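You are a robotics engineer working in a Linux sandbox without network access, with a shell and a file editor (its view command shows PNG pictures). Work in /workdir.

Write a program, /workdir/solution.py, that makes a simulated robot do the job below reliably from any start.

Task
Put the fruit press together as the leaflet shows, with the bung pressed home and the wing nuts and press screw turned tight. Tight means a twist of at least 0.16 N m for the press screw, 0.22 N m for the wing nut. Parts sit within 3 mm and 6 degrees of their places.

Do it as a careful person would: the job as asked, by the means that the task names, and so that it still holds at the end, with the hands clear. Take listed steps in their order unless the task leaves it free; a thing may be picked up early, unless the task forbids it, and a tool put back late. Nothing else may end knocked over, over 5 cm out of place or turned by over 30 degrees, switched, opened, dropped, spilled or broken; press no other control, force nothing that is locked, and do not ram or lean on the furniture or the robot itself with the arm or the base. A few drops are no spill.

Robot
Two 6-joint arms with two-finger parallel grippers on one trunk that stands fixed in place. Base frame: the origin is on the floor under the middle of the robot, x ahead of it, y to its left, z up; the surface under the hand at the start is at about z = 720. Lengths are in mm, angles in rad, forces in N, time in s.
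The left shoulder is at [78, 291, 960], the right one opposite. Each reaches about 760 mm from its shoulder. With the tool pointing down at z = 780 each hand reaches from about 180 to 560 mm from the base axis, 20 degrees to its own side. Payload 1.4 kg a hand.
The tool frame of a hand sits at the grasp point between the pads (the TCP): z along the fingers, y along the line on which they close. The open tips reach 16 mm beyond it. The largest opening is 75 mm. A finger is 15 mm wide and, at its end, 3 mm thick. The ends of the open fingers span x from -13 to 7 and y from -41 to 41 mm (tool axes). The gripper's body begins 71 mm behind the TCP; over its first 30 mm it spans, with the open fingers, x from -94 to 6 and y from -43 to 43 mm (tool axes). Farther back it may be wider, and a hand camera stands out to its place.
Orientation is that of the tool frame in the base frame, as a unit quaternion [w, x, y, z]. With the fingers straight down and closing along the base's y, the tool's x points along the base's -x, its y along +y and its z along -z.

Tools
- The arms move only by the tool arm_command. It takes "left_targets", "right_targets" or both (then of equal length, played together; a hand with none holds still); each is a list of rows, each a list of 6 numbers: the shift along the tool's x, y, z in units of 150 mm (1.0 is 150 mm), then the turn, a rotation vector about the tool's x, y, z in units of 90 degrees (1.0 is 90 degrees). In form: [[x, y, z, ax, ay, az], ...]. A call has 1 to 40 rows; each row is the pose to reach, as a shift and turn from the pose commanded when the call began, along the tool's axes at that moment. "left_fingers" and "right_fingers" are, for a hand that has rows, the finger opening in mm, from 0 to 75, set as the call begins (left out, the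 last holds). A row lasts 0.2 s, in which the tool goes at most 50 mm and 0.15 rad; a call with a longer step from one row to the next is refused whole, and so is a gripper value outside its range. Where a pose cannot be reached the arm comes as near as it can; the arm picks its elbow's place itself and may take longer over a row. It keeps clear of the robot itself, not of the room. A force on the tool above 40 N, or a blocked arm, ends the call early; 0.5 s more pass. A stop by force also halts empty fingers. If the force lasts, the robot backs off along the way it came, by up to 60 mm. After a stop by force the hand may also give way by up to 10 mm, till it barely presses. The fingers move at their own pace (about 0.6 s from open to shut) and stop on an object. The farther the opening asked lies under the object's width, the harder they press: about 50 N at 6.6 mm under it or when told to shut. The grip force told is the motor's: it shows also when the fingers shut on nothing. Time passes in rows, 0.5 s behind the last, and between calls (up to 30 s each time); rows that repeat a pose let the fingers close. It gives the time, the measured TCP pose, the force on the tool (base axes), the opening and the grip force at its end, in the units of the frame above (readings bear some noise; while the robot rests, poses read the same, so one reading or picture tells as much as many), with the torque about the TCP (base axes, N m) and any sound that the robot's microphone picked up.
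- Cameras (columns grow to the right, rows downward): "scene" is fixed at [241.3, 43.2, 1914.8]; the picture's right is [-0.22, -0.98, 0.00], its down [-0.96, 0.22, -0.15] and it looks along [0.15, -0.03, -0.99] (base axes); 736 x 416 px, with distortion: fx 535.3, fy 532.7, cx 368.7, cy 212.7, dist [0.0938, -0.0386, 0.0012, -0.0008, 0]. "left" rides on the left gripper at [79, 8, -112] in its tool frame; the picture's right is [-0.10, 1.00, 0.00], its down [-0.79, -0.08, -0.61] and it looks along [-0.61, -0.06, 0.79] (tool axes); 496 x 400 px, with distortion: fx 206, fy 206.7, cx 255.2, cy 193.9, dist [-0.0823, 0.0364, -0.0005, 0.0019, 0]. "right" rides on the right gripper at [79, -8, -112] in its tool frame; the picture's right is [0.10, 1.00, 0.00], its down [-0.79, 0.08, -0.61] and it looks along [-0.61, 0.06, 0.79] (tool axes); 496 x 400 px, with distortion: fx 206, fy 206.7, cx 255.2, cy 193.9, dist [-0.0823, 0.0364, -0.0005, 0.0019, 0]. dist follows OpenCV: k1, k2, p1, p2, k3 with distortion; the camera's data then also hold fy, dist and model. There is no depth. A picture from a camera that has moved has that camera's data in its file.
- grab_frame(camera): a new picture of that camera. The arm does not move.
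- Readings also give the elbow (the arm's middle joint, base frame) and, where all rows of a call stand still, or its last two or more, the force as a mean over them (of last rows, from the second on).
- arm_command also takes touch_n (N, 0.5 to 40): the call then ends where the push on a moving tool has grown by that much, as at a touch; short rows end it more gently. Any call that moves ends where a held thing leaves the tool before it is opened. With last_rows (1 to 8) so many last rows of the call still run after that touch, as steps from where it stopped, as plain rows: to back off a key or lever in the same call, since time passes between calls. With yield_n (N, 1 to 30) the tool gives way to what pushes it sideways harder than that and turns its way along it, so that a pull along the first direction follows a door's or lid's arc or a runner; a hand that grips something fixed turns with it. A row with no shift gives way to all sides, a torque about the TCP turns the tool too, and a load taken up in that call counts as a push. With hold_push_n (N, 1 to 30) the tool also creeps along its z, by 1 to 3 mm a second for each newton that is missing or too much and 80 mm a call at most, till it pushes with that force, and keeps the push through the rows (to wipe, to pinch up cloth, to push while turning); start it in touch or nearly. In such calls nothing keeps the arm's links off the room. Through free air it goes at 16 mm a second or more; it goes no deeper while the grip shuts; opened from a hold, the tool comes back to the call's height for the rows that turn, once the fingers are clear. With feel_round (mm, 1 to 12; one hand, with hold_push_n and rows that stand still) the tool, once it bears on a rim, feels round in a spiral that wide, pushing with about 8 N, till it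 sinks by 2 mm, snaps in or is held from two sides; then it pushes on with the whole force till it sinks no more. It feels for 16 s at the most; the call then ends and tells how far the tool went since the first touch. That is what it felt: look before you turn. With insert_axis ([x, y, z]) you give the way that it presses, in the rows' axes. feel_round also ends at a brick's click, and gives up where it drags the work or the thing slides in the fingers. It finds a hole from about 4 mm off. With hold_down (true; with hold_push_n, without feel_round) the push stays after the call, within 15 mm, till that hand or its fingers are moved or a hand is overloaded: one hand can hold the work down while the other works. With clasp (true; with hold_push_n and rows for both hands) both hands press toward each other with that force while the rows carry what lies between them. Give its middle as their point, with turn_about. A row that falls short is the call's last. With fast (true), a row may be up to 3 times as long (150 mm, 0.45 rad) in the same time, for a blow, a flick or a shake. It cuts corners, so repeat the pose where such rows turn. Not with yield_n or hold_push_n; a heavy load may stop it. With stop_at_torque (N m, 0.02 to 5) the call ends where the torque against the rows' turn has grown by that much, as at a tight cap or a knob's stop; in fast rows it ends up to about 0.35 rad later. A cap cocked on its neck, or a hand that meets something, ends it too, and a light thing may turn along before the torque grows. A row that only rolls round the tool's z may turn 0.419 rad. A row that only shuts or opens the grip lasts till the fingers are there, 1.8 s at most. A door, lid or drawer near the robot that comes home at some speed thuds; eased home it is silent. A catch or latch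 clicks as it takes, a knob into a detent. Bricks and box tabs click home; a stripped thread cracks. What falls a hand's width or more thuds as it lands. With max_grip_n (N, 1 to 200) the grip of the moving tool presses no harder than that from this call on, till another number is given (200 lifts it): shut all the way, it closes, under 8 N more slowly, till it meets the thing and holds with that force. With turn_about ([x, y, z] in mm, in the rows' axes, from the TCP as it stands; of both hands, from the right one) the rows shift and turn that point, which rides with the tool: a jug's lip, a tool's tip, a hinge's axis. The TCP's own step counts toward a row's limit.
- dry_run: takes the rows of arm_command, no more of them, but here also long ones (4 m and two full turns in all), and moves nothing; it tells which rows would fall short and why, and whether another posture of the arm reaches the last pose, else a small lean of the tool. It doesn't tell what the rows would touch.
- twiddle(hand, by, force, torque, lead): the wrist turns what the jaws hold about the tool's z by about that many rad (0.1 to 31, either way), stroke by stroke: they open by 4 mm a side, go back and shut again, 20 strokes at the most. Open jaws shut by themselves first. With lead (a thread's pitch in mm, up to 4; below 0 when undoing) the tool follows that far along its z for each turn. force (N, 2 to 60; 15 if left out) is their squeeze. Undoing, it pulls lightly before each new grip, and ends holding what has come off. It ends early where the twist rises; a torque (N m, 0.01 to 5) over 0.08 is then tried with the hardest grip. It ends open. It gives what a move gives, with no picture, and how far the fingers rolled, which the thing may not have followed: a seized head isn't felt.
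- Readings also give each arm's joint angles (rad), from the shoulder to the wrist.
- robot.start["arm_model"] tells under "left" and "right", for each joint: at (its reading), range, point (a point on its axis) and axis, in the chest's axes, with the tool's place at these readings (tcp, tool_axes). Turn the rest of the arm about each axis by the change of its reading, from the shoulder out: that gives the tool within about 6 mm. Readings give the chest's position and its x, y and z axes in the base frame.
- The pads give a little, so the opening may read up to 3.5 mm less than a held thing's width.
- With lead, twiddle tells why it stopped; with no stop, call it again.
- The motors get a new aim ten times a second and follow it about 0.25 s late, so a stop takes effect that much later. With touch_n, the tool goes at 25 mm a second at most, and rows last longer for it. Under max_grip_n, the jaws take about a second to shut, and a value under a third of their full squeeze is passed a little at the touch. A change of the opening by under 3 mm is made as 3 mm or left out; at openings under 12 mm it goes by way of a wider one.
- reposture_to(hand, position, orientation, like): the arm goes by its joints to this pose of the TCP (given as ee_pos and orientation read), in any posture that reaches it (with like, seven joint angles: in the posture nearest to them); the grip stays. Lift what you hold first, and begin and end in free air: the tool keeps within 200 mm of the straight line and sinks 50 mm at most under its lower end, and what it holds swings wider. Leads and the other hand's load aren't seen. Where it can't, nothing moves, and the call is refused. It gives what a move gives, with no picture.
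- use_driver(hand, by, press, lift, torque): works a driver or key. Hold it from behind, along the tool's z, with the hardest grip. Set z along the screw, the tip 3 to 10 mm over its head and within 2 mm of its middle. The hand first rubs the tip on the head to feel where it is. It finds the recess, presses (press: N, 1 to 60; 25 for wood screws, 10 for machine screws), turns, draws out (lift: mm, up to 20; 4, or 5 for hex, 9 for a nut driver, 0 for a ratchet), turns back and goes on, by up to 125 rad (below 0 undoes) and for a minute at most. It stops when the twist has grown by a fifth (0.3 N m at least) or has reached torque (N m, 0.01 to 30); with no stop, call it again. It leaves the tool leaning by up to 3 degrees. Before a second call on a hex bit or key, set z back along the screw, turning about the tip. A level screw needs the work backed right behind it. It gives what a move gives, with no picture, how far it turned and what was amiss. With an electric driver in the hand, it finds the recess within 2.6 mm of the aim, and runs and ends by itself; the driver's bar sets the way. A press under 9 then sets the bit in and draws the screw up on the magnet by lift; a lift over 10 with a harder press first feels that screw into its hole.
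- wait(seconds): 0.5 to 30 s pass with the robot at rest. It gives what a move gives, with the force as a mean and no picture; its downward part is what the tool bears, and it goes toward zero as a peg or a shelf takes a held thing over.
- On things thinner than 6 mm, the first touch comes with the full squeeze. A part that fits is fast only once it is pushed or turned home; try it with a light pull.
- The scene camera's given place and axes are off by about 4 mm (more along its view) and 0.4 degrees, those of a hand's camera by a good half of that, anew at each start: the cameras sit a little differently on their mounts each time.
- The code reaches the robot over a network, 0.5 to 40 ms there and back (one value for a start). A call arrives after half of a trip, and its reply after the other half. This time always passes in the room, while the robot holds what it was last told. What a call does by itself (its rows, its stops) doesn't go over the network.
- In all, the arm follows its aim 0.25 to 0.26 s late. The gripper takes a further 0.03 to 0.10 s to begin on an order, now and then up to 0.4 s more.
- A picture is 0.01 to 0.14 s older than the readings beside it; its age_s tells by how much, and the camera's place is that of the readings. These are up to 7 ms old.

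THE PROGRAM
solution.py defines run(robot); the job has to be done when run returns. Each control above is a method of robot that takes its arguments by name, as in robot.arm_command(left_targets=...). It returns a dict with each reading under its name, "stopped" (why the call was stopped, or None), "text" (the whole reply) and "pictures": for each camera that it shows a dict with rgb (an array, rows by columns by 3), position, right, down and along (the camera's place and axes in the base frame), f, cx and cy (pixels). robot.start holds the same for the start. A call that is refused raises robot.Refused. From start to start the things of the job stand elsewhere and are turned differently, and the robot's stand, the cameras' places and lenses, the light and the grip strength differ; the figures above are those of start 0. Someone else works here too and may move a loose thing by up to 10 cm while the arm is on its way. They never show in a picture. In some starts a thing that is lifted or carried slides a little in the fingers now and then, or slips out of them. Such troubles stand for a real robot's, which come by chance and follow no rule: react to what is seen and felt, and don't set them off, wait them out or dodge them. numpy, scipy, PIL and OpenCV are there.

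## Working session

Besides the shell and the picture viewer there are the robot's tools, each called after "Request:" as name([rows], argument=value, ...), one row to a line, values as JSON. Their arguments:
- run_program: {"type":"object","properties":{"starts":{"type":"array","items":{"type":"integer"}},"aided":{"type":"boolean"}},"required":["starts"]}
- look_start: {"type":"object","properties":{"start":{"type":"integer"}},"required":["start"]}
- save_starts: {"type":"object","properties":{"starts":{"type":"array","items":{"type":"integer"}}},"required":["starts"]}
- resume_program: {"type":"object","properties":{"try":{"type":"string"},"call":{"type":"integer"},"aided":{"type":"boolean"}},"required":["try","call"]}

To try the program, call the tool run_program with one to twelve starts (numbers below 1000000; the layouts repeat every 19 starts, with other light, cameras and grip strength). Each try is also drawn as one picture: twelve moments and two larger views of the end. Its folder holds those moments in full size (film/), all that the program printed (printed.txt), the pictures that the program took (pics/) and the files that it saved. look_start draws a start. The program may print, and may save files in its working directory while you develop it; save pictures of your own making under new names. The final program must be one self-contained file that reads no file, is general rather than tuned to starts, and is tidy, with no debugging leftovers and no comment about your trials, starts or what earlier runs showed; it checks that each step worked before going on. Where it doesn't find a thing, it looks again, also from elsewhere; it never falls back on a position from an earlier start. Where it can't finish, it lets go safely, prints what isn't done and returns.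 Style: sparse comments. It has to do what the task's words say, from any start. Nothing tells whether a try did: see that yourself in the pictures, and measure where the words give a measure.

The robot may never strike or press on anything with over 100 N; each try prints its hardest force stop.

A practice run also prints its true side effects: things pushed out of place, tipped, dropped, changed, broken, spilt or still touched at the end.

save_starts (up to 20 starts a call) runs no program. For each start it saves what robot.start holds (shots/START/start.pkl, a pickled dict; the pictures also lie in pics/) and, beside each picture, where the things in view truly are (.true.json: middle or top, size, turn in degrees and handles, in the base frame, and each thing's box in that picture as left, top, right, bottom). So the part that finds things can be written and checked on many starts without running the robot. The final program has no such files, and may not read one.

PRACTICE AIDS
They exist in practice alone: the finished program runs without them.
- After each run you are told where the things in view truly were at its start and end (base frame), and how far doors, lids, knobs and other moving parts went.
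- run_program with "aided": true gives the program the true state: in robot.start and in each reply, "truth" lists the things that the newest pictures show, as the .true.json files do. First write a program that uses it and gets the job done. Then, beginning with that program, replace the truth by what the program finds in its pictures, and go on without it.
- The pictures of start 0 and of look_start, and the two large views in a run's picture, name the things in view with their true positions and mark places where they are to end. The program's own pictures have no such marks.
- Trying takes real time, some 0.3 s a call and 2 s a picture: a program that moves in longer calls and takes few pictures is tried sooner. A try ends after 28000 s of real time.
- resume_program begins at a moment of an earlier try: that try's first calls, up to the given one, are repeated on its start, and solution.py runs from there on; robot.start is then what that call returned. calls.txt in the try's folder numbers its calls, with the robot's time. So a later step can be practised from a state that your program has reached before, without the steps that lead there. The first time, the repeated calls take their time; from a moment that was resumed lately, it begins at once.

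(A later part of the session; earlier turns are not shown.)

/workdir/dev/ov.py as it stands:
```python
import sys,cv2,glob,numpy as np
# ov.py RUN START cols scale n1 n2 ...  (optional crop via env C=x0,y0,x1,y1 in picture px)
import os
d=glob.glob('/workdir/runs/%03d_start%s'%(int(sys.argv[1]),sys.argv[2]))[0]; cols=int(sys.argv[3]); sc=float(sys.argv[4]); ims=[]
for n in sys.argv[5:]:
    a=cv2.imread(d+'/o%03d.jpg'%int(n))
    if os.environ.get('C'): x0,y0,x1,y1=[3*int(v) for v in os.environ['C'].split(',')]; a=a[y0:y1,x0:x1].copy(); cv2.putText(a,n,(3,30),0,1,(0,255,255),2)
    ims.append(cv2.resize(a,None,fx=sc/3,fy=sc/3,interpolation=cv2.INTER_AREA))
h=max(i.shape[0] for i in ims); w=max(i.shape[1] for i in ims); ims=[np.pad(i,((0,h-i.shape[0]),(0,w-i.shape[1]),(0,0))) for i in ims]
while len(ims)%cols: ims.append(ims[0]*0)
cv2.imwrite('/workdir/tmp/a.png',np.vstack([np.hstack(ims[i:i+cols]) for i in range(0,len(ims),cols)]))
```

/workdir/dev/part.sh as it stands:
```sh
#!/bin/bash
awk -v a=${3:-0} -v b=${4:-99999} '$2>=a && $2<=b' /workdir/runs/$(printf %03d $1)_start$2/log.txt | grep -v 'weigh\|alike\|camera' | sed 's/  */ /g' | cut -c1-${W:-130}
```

View /workdir/tmp/a.png

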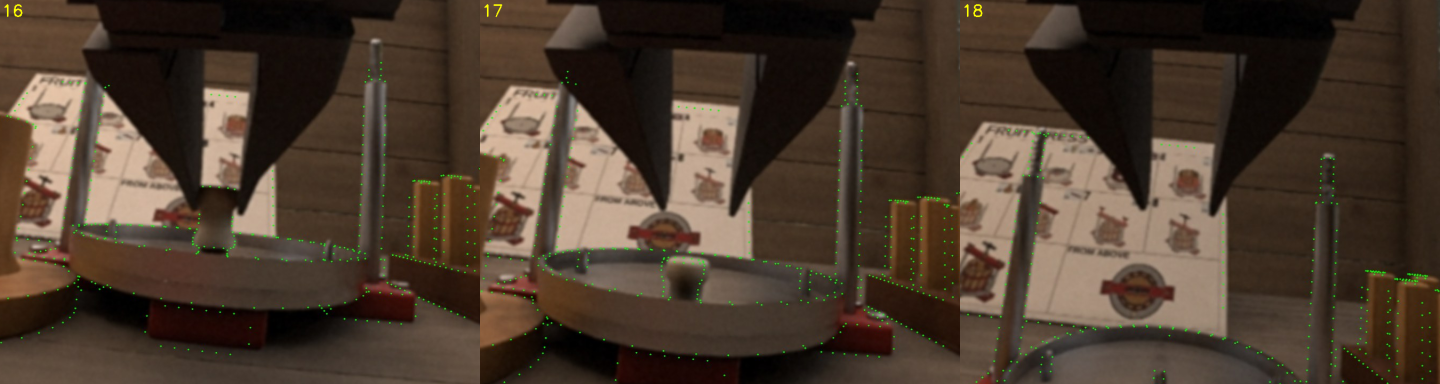

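```bash
cd /workdir && dev/part.sh 44 3 1328 1640 | grep -v 'try\|settled\|at grasp' | awk '/twist/{printf " %s:%s/%s",int($4),$5,$7; next} /STROKE/{printf "\n%s %s %s %s |",$1,$4,$6,$9; next} /gauge/{printf " G(%s %s f%s)",$7,$9,$12; next} {print}' | cut -c1-200 | head -90; C=130,100,370,320 python3 dev/ov.py 44 3 4 1.5 167 168 169 170 171 176 177 178
```

```text
766/163 1328 FIND wing nut[357.5 -21.5 720.0 yaw 92.5 slant 0.0]
766/163 1328 plan wing nut 2.53 carries 1 left tilts (hd -104 tilt 10) (hd -15 tilt 10) width 40.00 to [495.2 212.6 897.4 yaw 75.0
766/163 1328 plan wing nut 2.53 carries 1 left tilts (hd -104 tilt 10) (hd -15 tilt 10) width 40.00 to [495.2 212.6 897.4 yaw 75.0
766/163 1328 MAKE WAY wing nut[357.5 -21.5 720.0 yaw 92.5 slant 0.0]
766/163 1328 plan wing nut 2.56 carries 1 left tilts (hd 3 tilt 20) (hd -45 tilt 20) width 40.00 to [380.0 410.0 720.0 yaw 45.0 sl
769/164 1338 spot wing nut[357.1 -21.4 720.0 yaw 92.8 slant 0.0] 0.69 84 0.38
771/165 1341 spot wing nut[357.3 -22.1 720.0 yaw 92.1 slant 0.0] 0.70 84 0.30
779/165 1351 on table [-1.44 1.9 4.15] 4.25
781/165 1354 gap 39.00 40.00 [-5.16 5.42 0.26]
784/166 1360 in hand [-0.56 0.1 -0.68 0.46 -1.48 -0.24] 0.69 0.67 71
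785/166 1364 FAILED the wing nut went astray
786/166 1367 plan wing nut 2.50 carries 1 left tilts (hd -104 tilt 10) (hd -15 tilt 10) width 40.00 to [495.2 212.6 897.4 yaw 75.0
788/167 1370 in hand [ 0.1 -0.06 0.42 0.12 -0.37 -0.01] 0.63 0.64 71
790/168 1371 in hand [ 0.14 0.02 -0.02 0.02 1.42 0.01] 0.61 0.61 71
790/168 1371 off [-2.37 0.71 -1.93]
795/168 1378 down [-3.1 0.51 -4.03]
796/168 1386 felt [-3.16 0.82 -3.99]
797/168 1390 pushed [-3.05 0.63 -4.09]
799/169 1391 in hand [-0.27 0.2 0.13 -0.06 0.18 0.01] 0.55 0.56 71
801/169 1394 down [-0.09 0.53 2.26]
802/169 1402 felt [0.86 0.49 5.96]
803/169 1406 pushed [0.78 0.18 6.04]
805/169 1408 play [ 0.26 0.88 -0.13]
807/169 1414 home [1.12 0.57 6.07]
811/170 1418 PLACED wing nut[494.8 212.4 897.4 yaw 75.3 slant 0.9] [-0.27 0.3 0.02 -0.94 -0.03 0.26] 0.69 83
811/170 1418 PLACED wing nut[495.2 212.7 902.3 yaw 74.6 slant 0.9] [ 0.08 0.01 4.94 -0.67 -0.63 -0.47] 0.27 83

812/170 right 76 40 | G(718.3 -12.8 f0.69)818/171 1431 gap 38.80 [-1.11 -0.89 0.87]
 12:0.02/38.80 24:0.04/38.80 36:0.04/38.80 48:0.03/38.80 60:0.02/38.80 72:0.01/38.80 84:0.02/38.80 96:0.02/38.80 108:0.06/38.80 120:0.02/38.80 132:0.03/38.80 144:0.03/38.80 150:0.03/38.80
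833/171 right 108 40 | G(721.2 -161.4 f0.61)837/172 1457 gap 38.80 [-1.85 0.28 -0.9 ]
 12:0.03/38.80 24:0.00/38.80 36:0.02/38.80 48:0.06/38.80 60:0.05/38.80 72:0.02/38.80 84:0.05/38.80 96:0.03/38.80 108:0.04/38.80 120:0.04/38.80 132:0.02/38.80 144:0.02/38.80 156:0.02/38.80 168:0.00/38.
854/172 right 109 40 | G(718.3 21.7 f0.32)858/173 1485 gap 38.80 [ 0.81 -0.97 -1.38]
 12:0.01/38.80 24:0.01/38.80 36:0.01/38.80 48:0.06/38.80 60:0.03/38.80 72:0.01/38.80 84:-0.01/38.80 96:0.02/38.80 108:0.03/38.80 120:0.02/38.80 132:0.07/38.80 144:0.06/38.80 156:0.01/38.80 168:0.04/38
875/173 right 112 40 | G(719.6 -160.1 f0.69)879/174 1513 gap 38.80 [-0.21 0.54 0.19]
 12:0.02/38.80 24:0.03/38.80 36:0.01/38.80 48:0.01/38.80 60:0.02/38.80 72:0.02/38.80 84:0.03/38.80 96:0.06/38.80 108:0.00/38.80 120:-0.01/38.80 132:0.02/38.80 144:0.02/38.80 156:0.08/38.80 168:-0.03/3
896/174 right 110 40 | G(718.3 18.7 f0.70)900/175 1542 gap 38.80 [-1.16 0.63 -1.98]
 12:-0.01/38.80 24:0.05/38.80 36:0.05/38.80 48:0.02/38.80 60:0.04/38.80 72:0.03/38.80 84:0.02/38.80 96:0.01/38.80 108:0.02/38.80 120:-0.01/38.80 132:0.02/38.80 144:-0.01/38.80 156:0.03/38.80 168:0.04/
917/175 right 109 40 | G(720.1 -154.5 f0.29)921/176 1571 gap 38.80 [ 0.11 0.27 -1.39]
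 12:0.00/38.80 24:0.01/38.80 36:0.00/38.80 48:0.04/38.80 60:0.03/38.80 72:0.05/38.80 84:0.05/38.80 96:0.02/38.80 108:0.03/38.80 120:0.07/38.80 132:0.02/38.80 144:0.05/38.80 156:0.04/38.80 168:0.00/38.
938/176 right 116 40 | G(718.7 18.4 f0.69)942/177 1600 gap 38.80 [-0.41 -0.18 -0.86]
 12:-0.02/38.80 24:0.02/38.80 36:0.01/38.80 48:0.04/38.80 60:0.06/38.80 72:0.05/38.80 84:0.03/38.80 96:0.03/38.80 108:0.03/38.80 120:-0.02/38.80 132:0.00/38.80 144:0.04/38.80 156:0.01/38.80 168:0.01/3
959/177 right 109 40 | G(718.7 -154.7 f0.25)961/178 1625 FAILED the wing nut is not on its thread
963/179 1628 FIND? wing nut[388.6 -45.8 720.0 yaw 18.6 slant 0.0]
965/180 1632 FIND wing nut[388.2 -45.3 720.0 yaw 18.6 slant 0.0]
965/180 1632 plan wing nut 2.21 carries 1 left tilts (hd -71 tilt 30) (hd -75 tilt 30) width 40.00 to [495.2 212.6 897.4 yaw 15.0 
```

View /workdir/tmp/a.png

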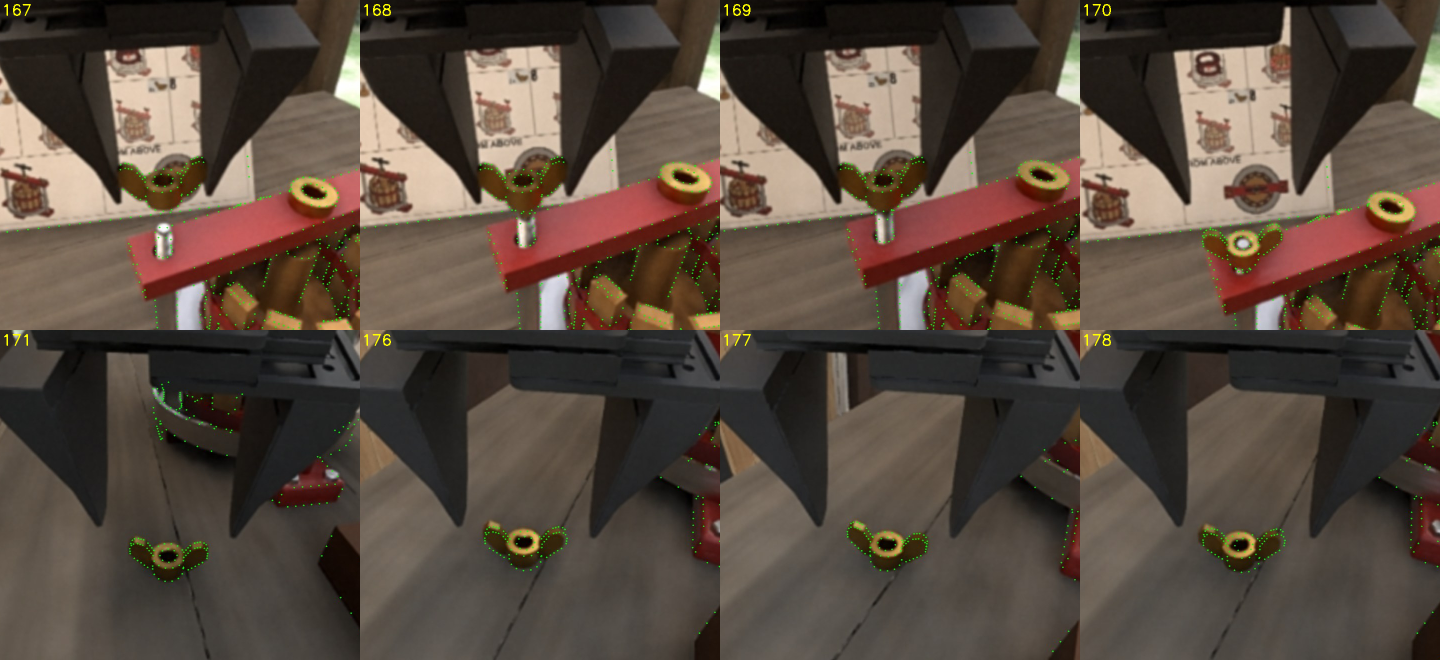

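```bash
cd /workdir && wc -l src/*.py && cat src/a_geometry.py src/b_kinematics.py
```

```text
   144 src/a_geometry.py
    87 src/b_kinematics.py
   325 src/c_shape.py
   245 src/d_arm.py
   432 src/e_vision.py
   268 src/f_plan.py
   263 src/g_job.py
   275 src/h_carry.py
   204 src/i_turn.py
   110 src/j_steps.py
  2353 total
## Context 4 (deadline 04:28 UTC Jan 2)
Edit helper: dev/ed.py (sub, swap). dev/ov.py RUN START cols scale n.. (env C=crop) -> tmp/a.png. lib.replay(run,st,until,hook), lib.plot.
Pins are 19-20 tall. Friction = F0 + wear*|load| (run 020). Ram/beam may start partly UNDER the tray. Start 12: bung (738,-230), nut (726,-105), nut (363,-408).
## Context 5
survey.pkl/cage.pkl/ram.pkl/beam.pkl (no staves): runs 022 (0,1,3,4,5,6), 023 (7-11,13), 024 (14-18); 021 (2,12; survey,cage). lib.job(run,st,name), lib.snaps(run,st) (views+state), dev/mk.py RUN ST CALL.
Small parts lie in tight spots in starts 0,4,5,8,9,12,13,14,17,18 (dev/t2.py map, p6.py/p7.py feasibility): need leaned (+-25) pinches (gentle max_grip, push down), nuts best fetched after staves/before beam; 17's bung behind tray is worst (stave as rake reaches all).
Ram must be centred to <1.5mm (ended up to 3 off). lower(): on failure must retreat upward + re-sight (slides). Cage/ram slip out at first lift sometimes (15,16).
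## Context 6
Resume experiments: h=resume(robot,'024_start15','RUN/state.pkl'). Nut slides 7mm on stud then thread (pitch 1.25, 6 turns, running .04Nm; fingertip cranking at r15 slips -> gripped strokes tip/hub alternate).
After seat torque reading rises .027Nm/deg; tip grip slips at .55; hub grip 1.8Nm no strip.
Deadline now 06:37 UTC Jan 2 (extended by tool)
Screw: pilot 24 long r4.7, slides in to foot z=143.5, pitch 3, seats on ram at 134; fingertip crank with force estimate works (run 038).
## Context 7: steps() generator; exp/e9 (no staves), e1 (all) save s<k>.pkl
"""Assembles the fruit press: bung, strainer, cage, staves, ram, beam, wing nuts, press screw."""
import itertools

import cv2
import numpy as np
from scipy.spatial import ConvexHull
from scipy.spatial.transform import Rotation

TABLE = 720.0
UP = np.array([0.0, 0.0, 1.0])


class Failed(Exception):
    """A step did not work."""


# ---------------------------------------------------------------- geometry

def turn(w):
    return Rotation.from_rotvec(w).as_matrix()


def angle_axis(R):
    return Rotation.from_matrix(R).as_rotvec()


def rx(deg):
    return turn(np.multiply.outer(np.radians(deg), [1, 0, 0]))


def ry(deg):
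    return turn(np.multiply.outer(np.radians(deg), [0, 1, 0]))


def rz(deg):
    return turn(np.multiply.outer(np.radians(deg), [0, 0, 1]))


def pose(R=np.eye(3), p=(0, 0, 0)):
    M = np.zeros(np.broadcast_shapes(np.shape(R)[:-2], np.shape(p)[:-1]) + (4, 4))
    M[..., :3, :3], M[..., :3, 3], M[..., 3, 3] = R, p, 1
    return M


def shift(x=0.0, y=0.0, z=0.0):
    return pose(p=(x, y, z))


def on_table(x, y, yaw=0.0, z=0.0):
    return pose(rz(yaw), (x, y, TABLE + z))


def inv(M):
    return np.linalg.inv(M)


def carry(M, points):
    moved = np.asarray(points, float) @ np.swapaxes(M[..., :3, :3], -1, -2)
    return moved + (M[:3, 3] if M.ndim == 2 else M[..., None, :3, 3])


def nudge(d):
    return pose(turn(d[..., 3:]), d[..., :3])


def offset(M):
    return np.concatenate([M[..., :3, 3], angle_axis(M[..., :3, :3])], -1)


def between(A, B, t):
    """The pose at the fraction t of the way from A to B."""
    return A @ nudge(np.multiply.outer(t, offset(inv(A) @ B)))


def unit(v):
    return v / np.maximum(np.linalg.norm(v, axis=-1, keepdims=True), 1e-12)


def heading(v):
    return np.degrees(np.arctan2(v[1], v[0]))


def wrap(deg, period=360.0):
    return (deg + period / 2) % period - period / 2


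def slant(M):
    return np.degrees(np.arccos(np.clip(M[2, 2], -1, 1)))


def pointing(yaw, tilt):
    """Fingers down, then leaned by tilt towards the heading yaw; they close level."""
    return rz(yaw) @ ry(-tilt) @ np.diag([-1.0, 1.0, -1.0])


def ngon(r, n, start=0.0):
    a = start + np.arange(n) * 2 * np.pi / n
    return r * np.c_[np.cos(a), np.sin(a)]


def rect(w, h, x=0.0, y=0.0):
    return np.array([[-w, -h], [w, -h], [w, h], [-w, h]]) / 2 + [x, y]


def at_height(xy, z):
    return np.c_[xy, np.full(len(xy), float(z))]


def skew(v):
    return np.cross(np.eye(3), np.asarray(v)[..., None, :])


def spaced(n):
    return (np.arange(n) + 0.5) / max(n, 1) * 0.8 + 0.1


def grid(*axes):
    return np.stack(np.meshgrid(*axes, indexing="ij"), -1).reshape(-1, len(axes))


def span(half, step):
    return np.linspace(-half, half, 2 * int(np.ceil(half / step)) + 1)


def displaced(M, d):
    """M shifted by d[:3] and turned about its origin by d[3:], in base axes."""
    return pose(turn(d[..., 3:]) @ M[:3, :3], M[:3, 3] + d[..., :3])


def displacement(A, B):
    spin = angle_axis(B[..., :3, :3] @ np.swapaxes(A[..., :3, :3], -1, -2))
    return np.concatenate([B[..., :3, 3] - A[..., :3, 3], spin], -1)


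def spread(x=0.0, y=0.0, z=0.0, ax=0.0, ay=0.0, az=0.0):
    """How far a pose may be off, in mm and degrees, as the columns of a matrix."""
    sizes = np.r_[x, y, z, np.radians([ax, ay, az])]
    return np.diag(sizes)[:, sizes > 0]


def spread_about(frame, M, **sizes):
    """The spread of the pose M, given along and about the axes of another frame."""
    R, lever = frame[:3, :3], skew(M[:3, 3] - frame[:3, 3])
    return np.block([[R, -lever @ R], [0 * R, R]]) @ spread(**sizes)


# ---------------------------------------------------------------- kinematics

JOINTS = [0, 1, 3, 4, 5, 6]
SWING_ACROSS = 1.22
UPRIGHT = np.array([0, 0, 0, 0, np.pi / 2, 0])


class Chain:
    """The arm's joints as the controller knows them."""

    def __init__(self, start, side):
        model = start["arm_model"][side]
        chest = np.round(start["chest position"], -1)
        self.zero = np.array(model["at"])[JOINTS]
        self.limits = np.array(model["range"])[JOINTS]
        self.limits[0, 1] = min(self.limits[0, 1], SWING_ACROSS)
        self.points = np.array(model["point"])[JOINTS] + chest
        self.axes = unit(np.array(model["axis"])[JOINTS])
        R = Rotation.from_matrix(np.array(model["tool_axes"]).T).as_matrix()
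        self.tool = pose(R, np.array(model["tcp"]) + chest)
        self.cross = skew(self.axes)
        self.cross2 = self.cross @ self.cross
        tool, points, axes = self.frames(UPRIGHT)
        self.shoulder = np.r_[points[0, :2], points[1, 2]]
        self.hand = np.sign(axes[0, 2])
        self.lead = points[1, 0] - points[0, 0]
        self.links = np.linalg.norm(np.diff(points[1:4], axis=0), axis=1)
        self.crook = np.arctan2(*(points[3] - points[2])[::2])
        self.neck = points[4, 2] - points[3, 2]
        self.wrist = np.array([points[3, 0] - tool[0, 3], 0, points[4, 2] - tool[2, 3], 1])

    def frames(self, q):
        """Tool pose, joint points and joint axes, for any stack of joint readings."""
        d = (np.asarray(q) - self.zero)[..., None, None]
        steps = np.eye(3) + np.sin(d) * self.cross + (1 - np.cos(d)) * self.cross2
        R, p = np.broadcast_to(np.eye(3), steps.shape[:-3] + (3, 3)), 0.0
        points, axes = [], []
        for j in range(6):
            points.append(R @ self.points[j] + p)
            axes.append(R @ self.axes[j])
            R = R @ steps[..., j, :, :]
            p = points[-1] - R @ self.points[j]
        return pose(R, p) @ self.tool, np.stack(points, -2), np.stack(axes, -2)

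    def fk(self, q):
        return self.frames(q)[0]

    def jacobian(self, q, point=None):
        M, points, axes = self.frames(q)
        point = M[..., :3, 3] if point is None else point
        lever = np.cross(axes, point[..., None, :] - points)
        return np.swapaxes(np.concatenate([lever, axes], -1), -1, -2)

    def ik(self, goals):
        """Joint angles for a stack of tool poses; out of reach, the elbow is bent the wrong way."""
        wx, wy, wz = np.moveaxis((goals @ self.wrist)[..., :3] - self.shoulder, -1, 0)
        swing = np.arctan2(wy, wx)
        c, s = np.cos(swing)[..., None], np.sin(swing)[..., None]
        out = c * goals[..., 0, :3] + s * goals[..., 1, :3]
        side = c * goals[..., 1, :3] - s * goals[..., 0, :3]
        pitch = np.arctan2(-out[..., 2], -goals[..., 2, 2]) + np.pi
        r = np.hypot(wx, wy) - self.lead - self.neck * np.sin(pitch)
        h = wz - self.neck * np.cos(pitch)
        a, b = self.links
        fold = (r * r + h * h - a * a - b * b) / (2 * a * b)
        bend = np.arccos(np.clip(fold, -1, 1))
        lift = np.arctan2(r, h) - np.arctan2(b * np.sin(bend), a + b * np.cos(bend))
        elbow = bend - self.crook - np.maximum(fold - 1, 0)
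        yaw = np.pi / 2 - self.hand * np.arcsin(np.clip(side[..., 2], -1, 1))
        roll = self.hand * np.arctan2(side[..., 0], side[..., 1])
        return np.stack([self.hand * swing, lift, elbow, pitch - lift - elbow, yaw, roll], -1)

    def margin(self, q):
        """Least angle left to a joint's end; a nearly straight elbow counts as one."""
        room = np.minimum(q - self.limits[:, 0], self.limits[:, 1] - q)
        return np.minimum(room.min(-1), q[..., 2] - 0.42)

    def loads(self, q):
        """The weight of the hand and the links as a torque on each joint, N m."""
        M, points, axes = self.frames(q)
        shoulder, elbow, wrist = (points[..., j, :] for j in (1, 2, 3))
        masses = ((0.35, (M @ (-44, 0, -165, 1))[..., :3], 6), (0.6, (M @ (-40, 0, -95, 1))[..., :3], 6),
                  (0.4, wrist, 3), (0.9, (elbow + wrist) / 2, 3), (1.3, (shoulder + elbow) / 2, 2))
        return sum(-9.81e-3 * kg * np.cross(axes, centre[..., None, :] - points)[..., 2] * (np.arange(6) < joints)
                   for kg, centre, joints in masses)
```

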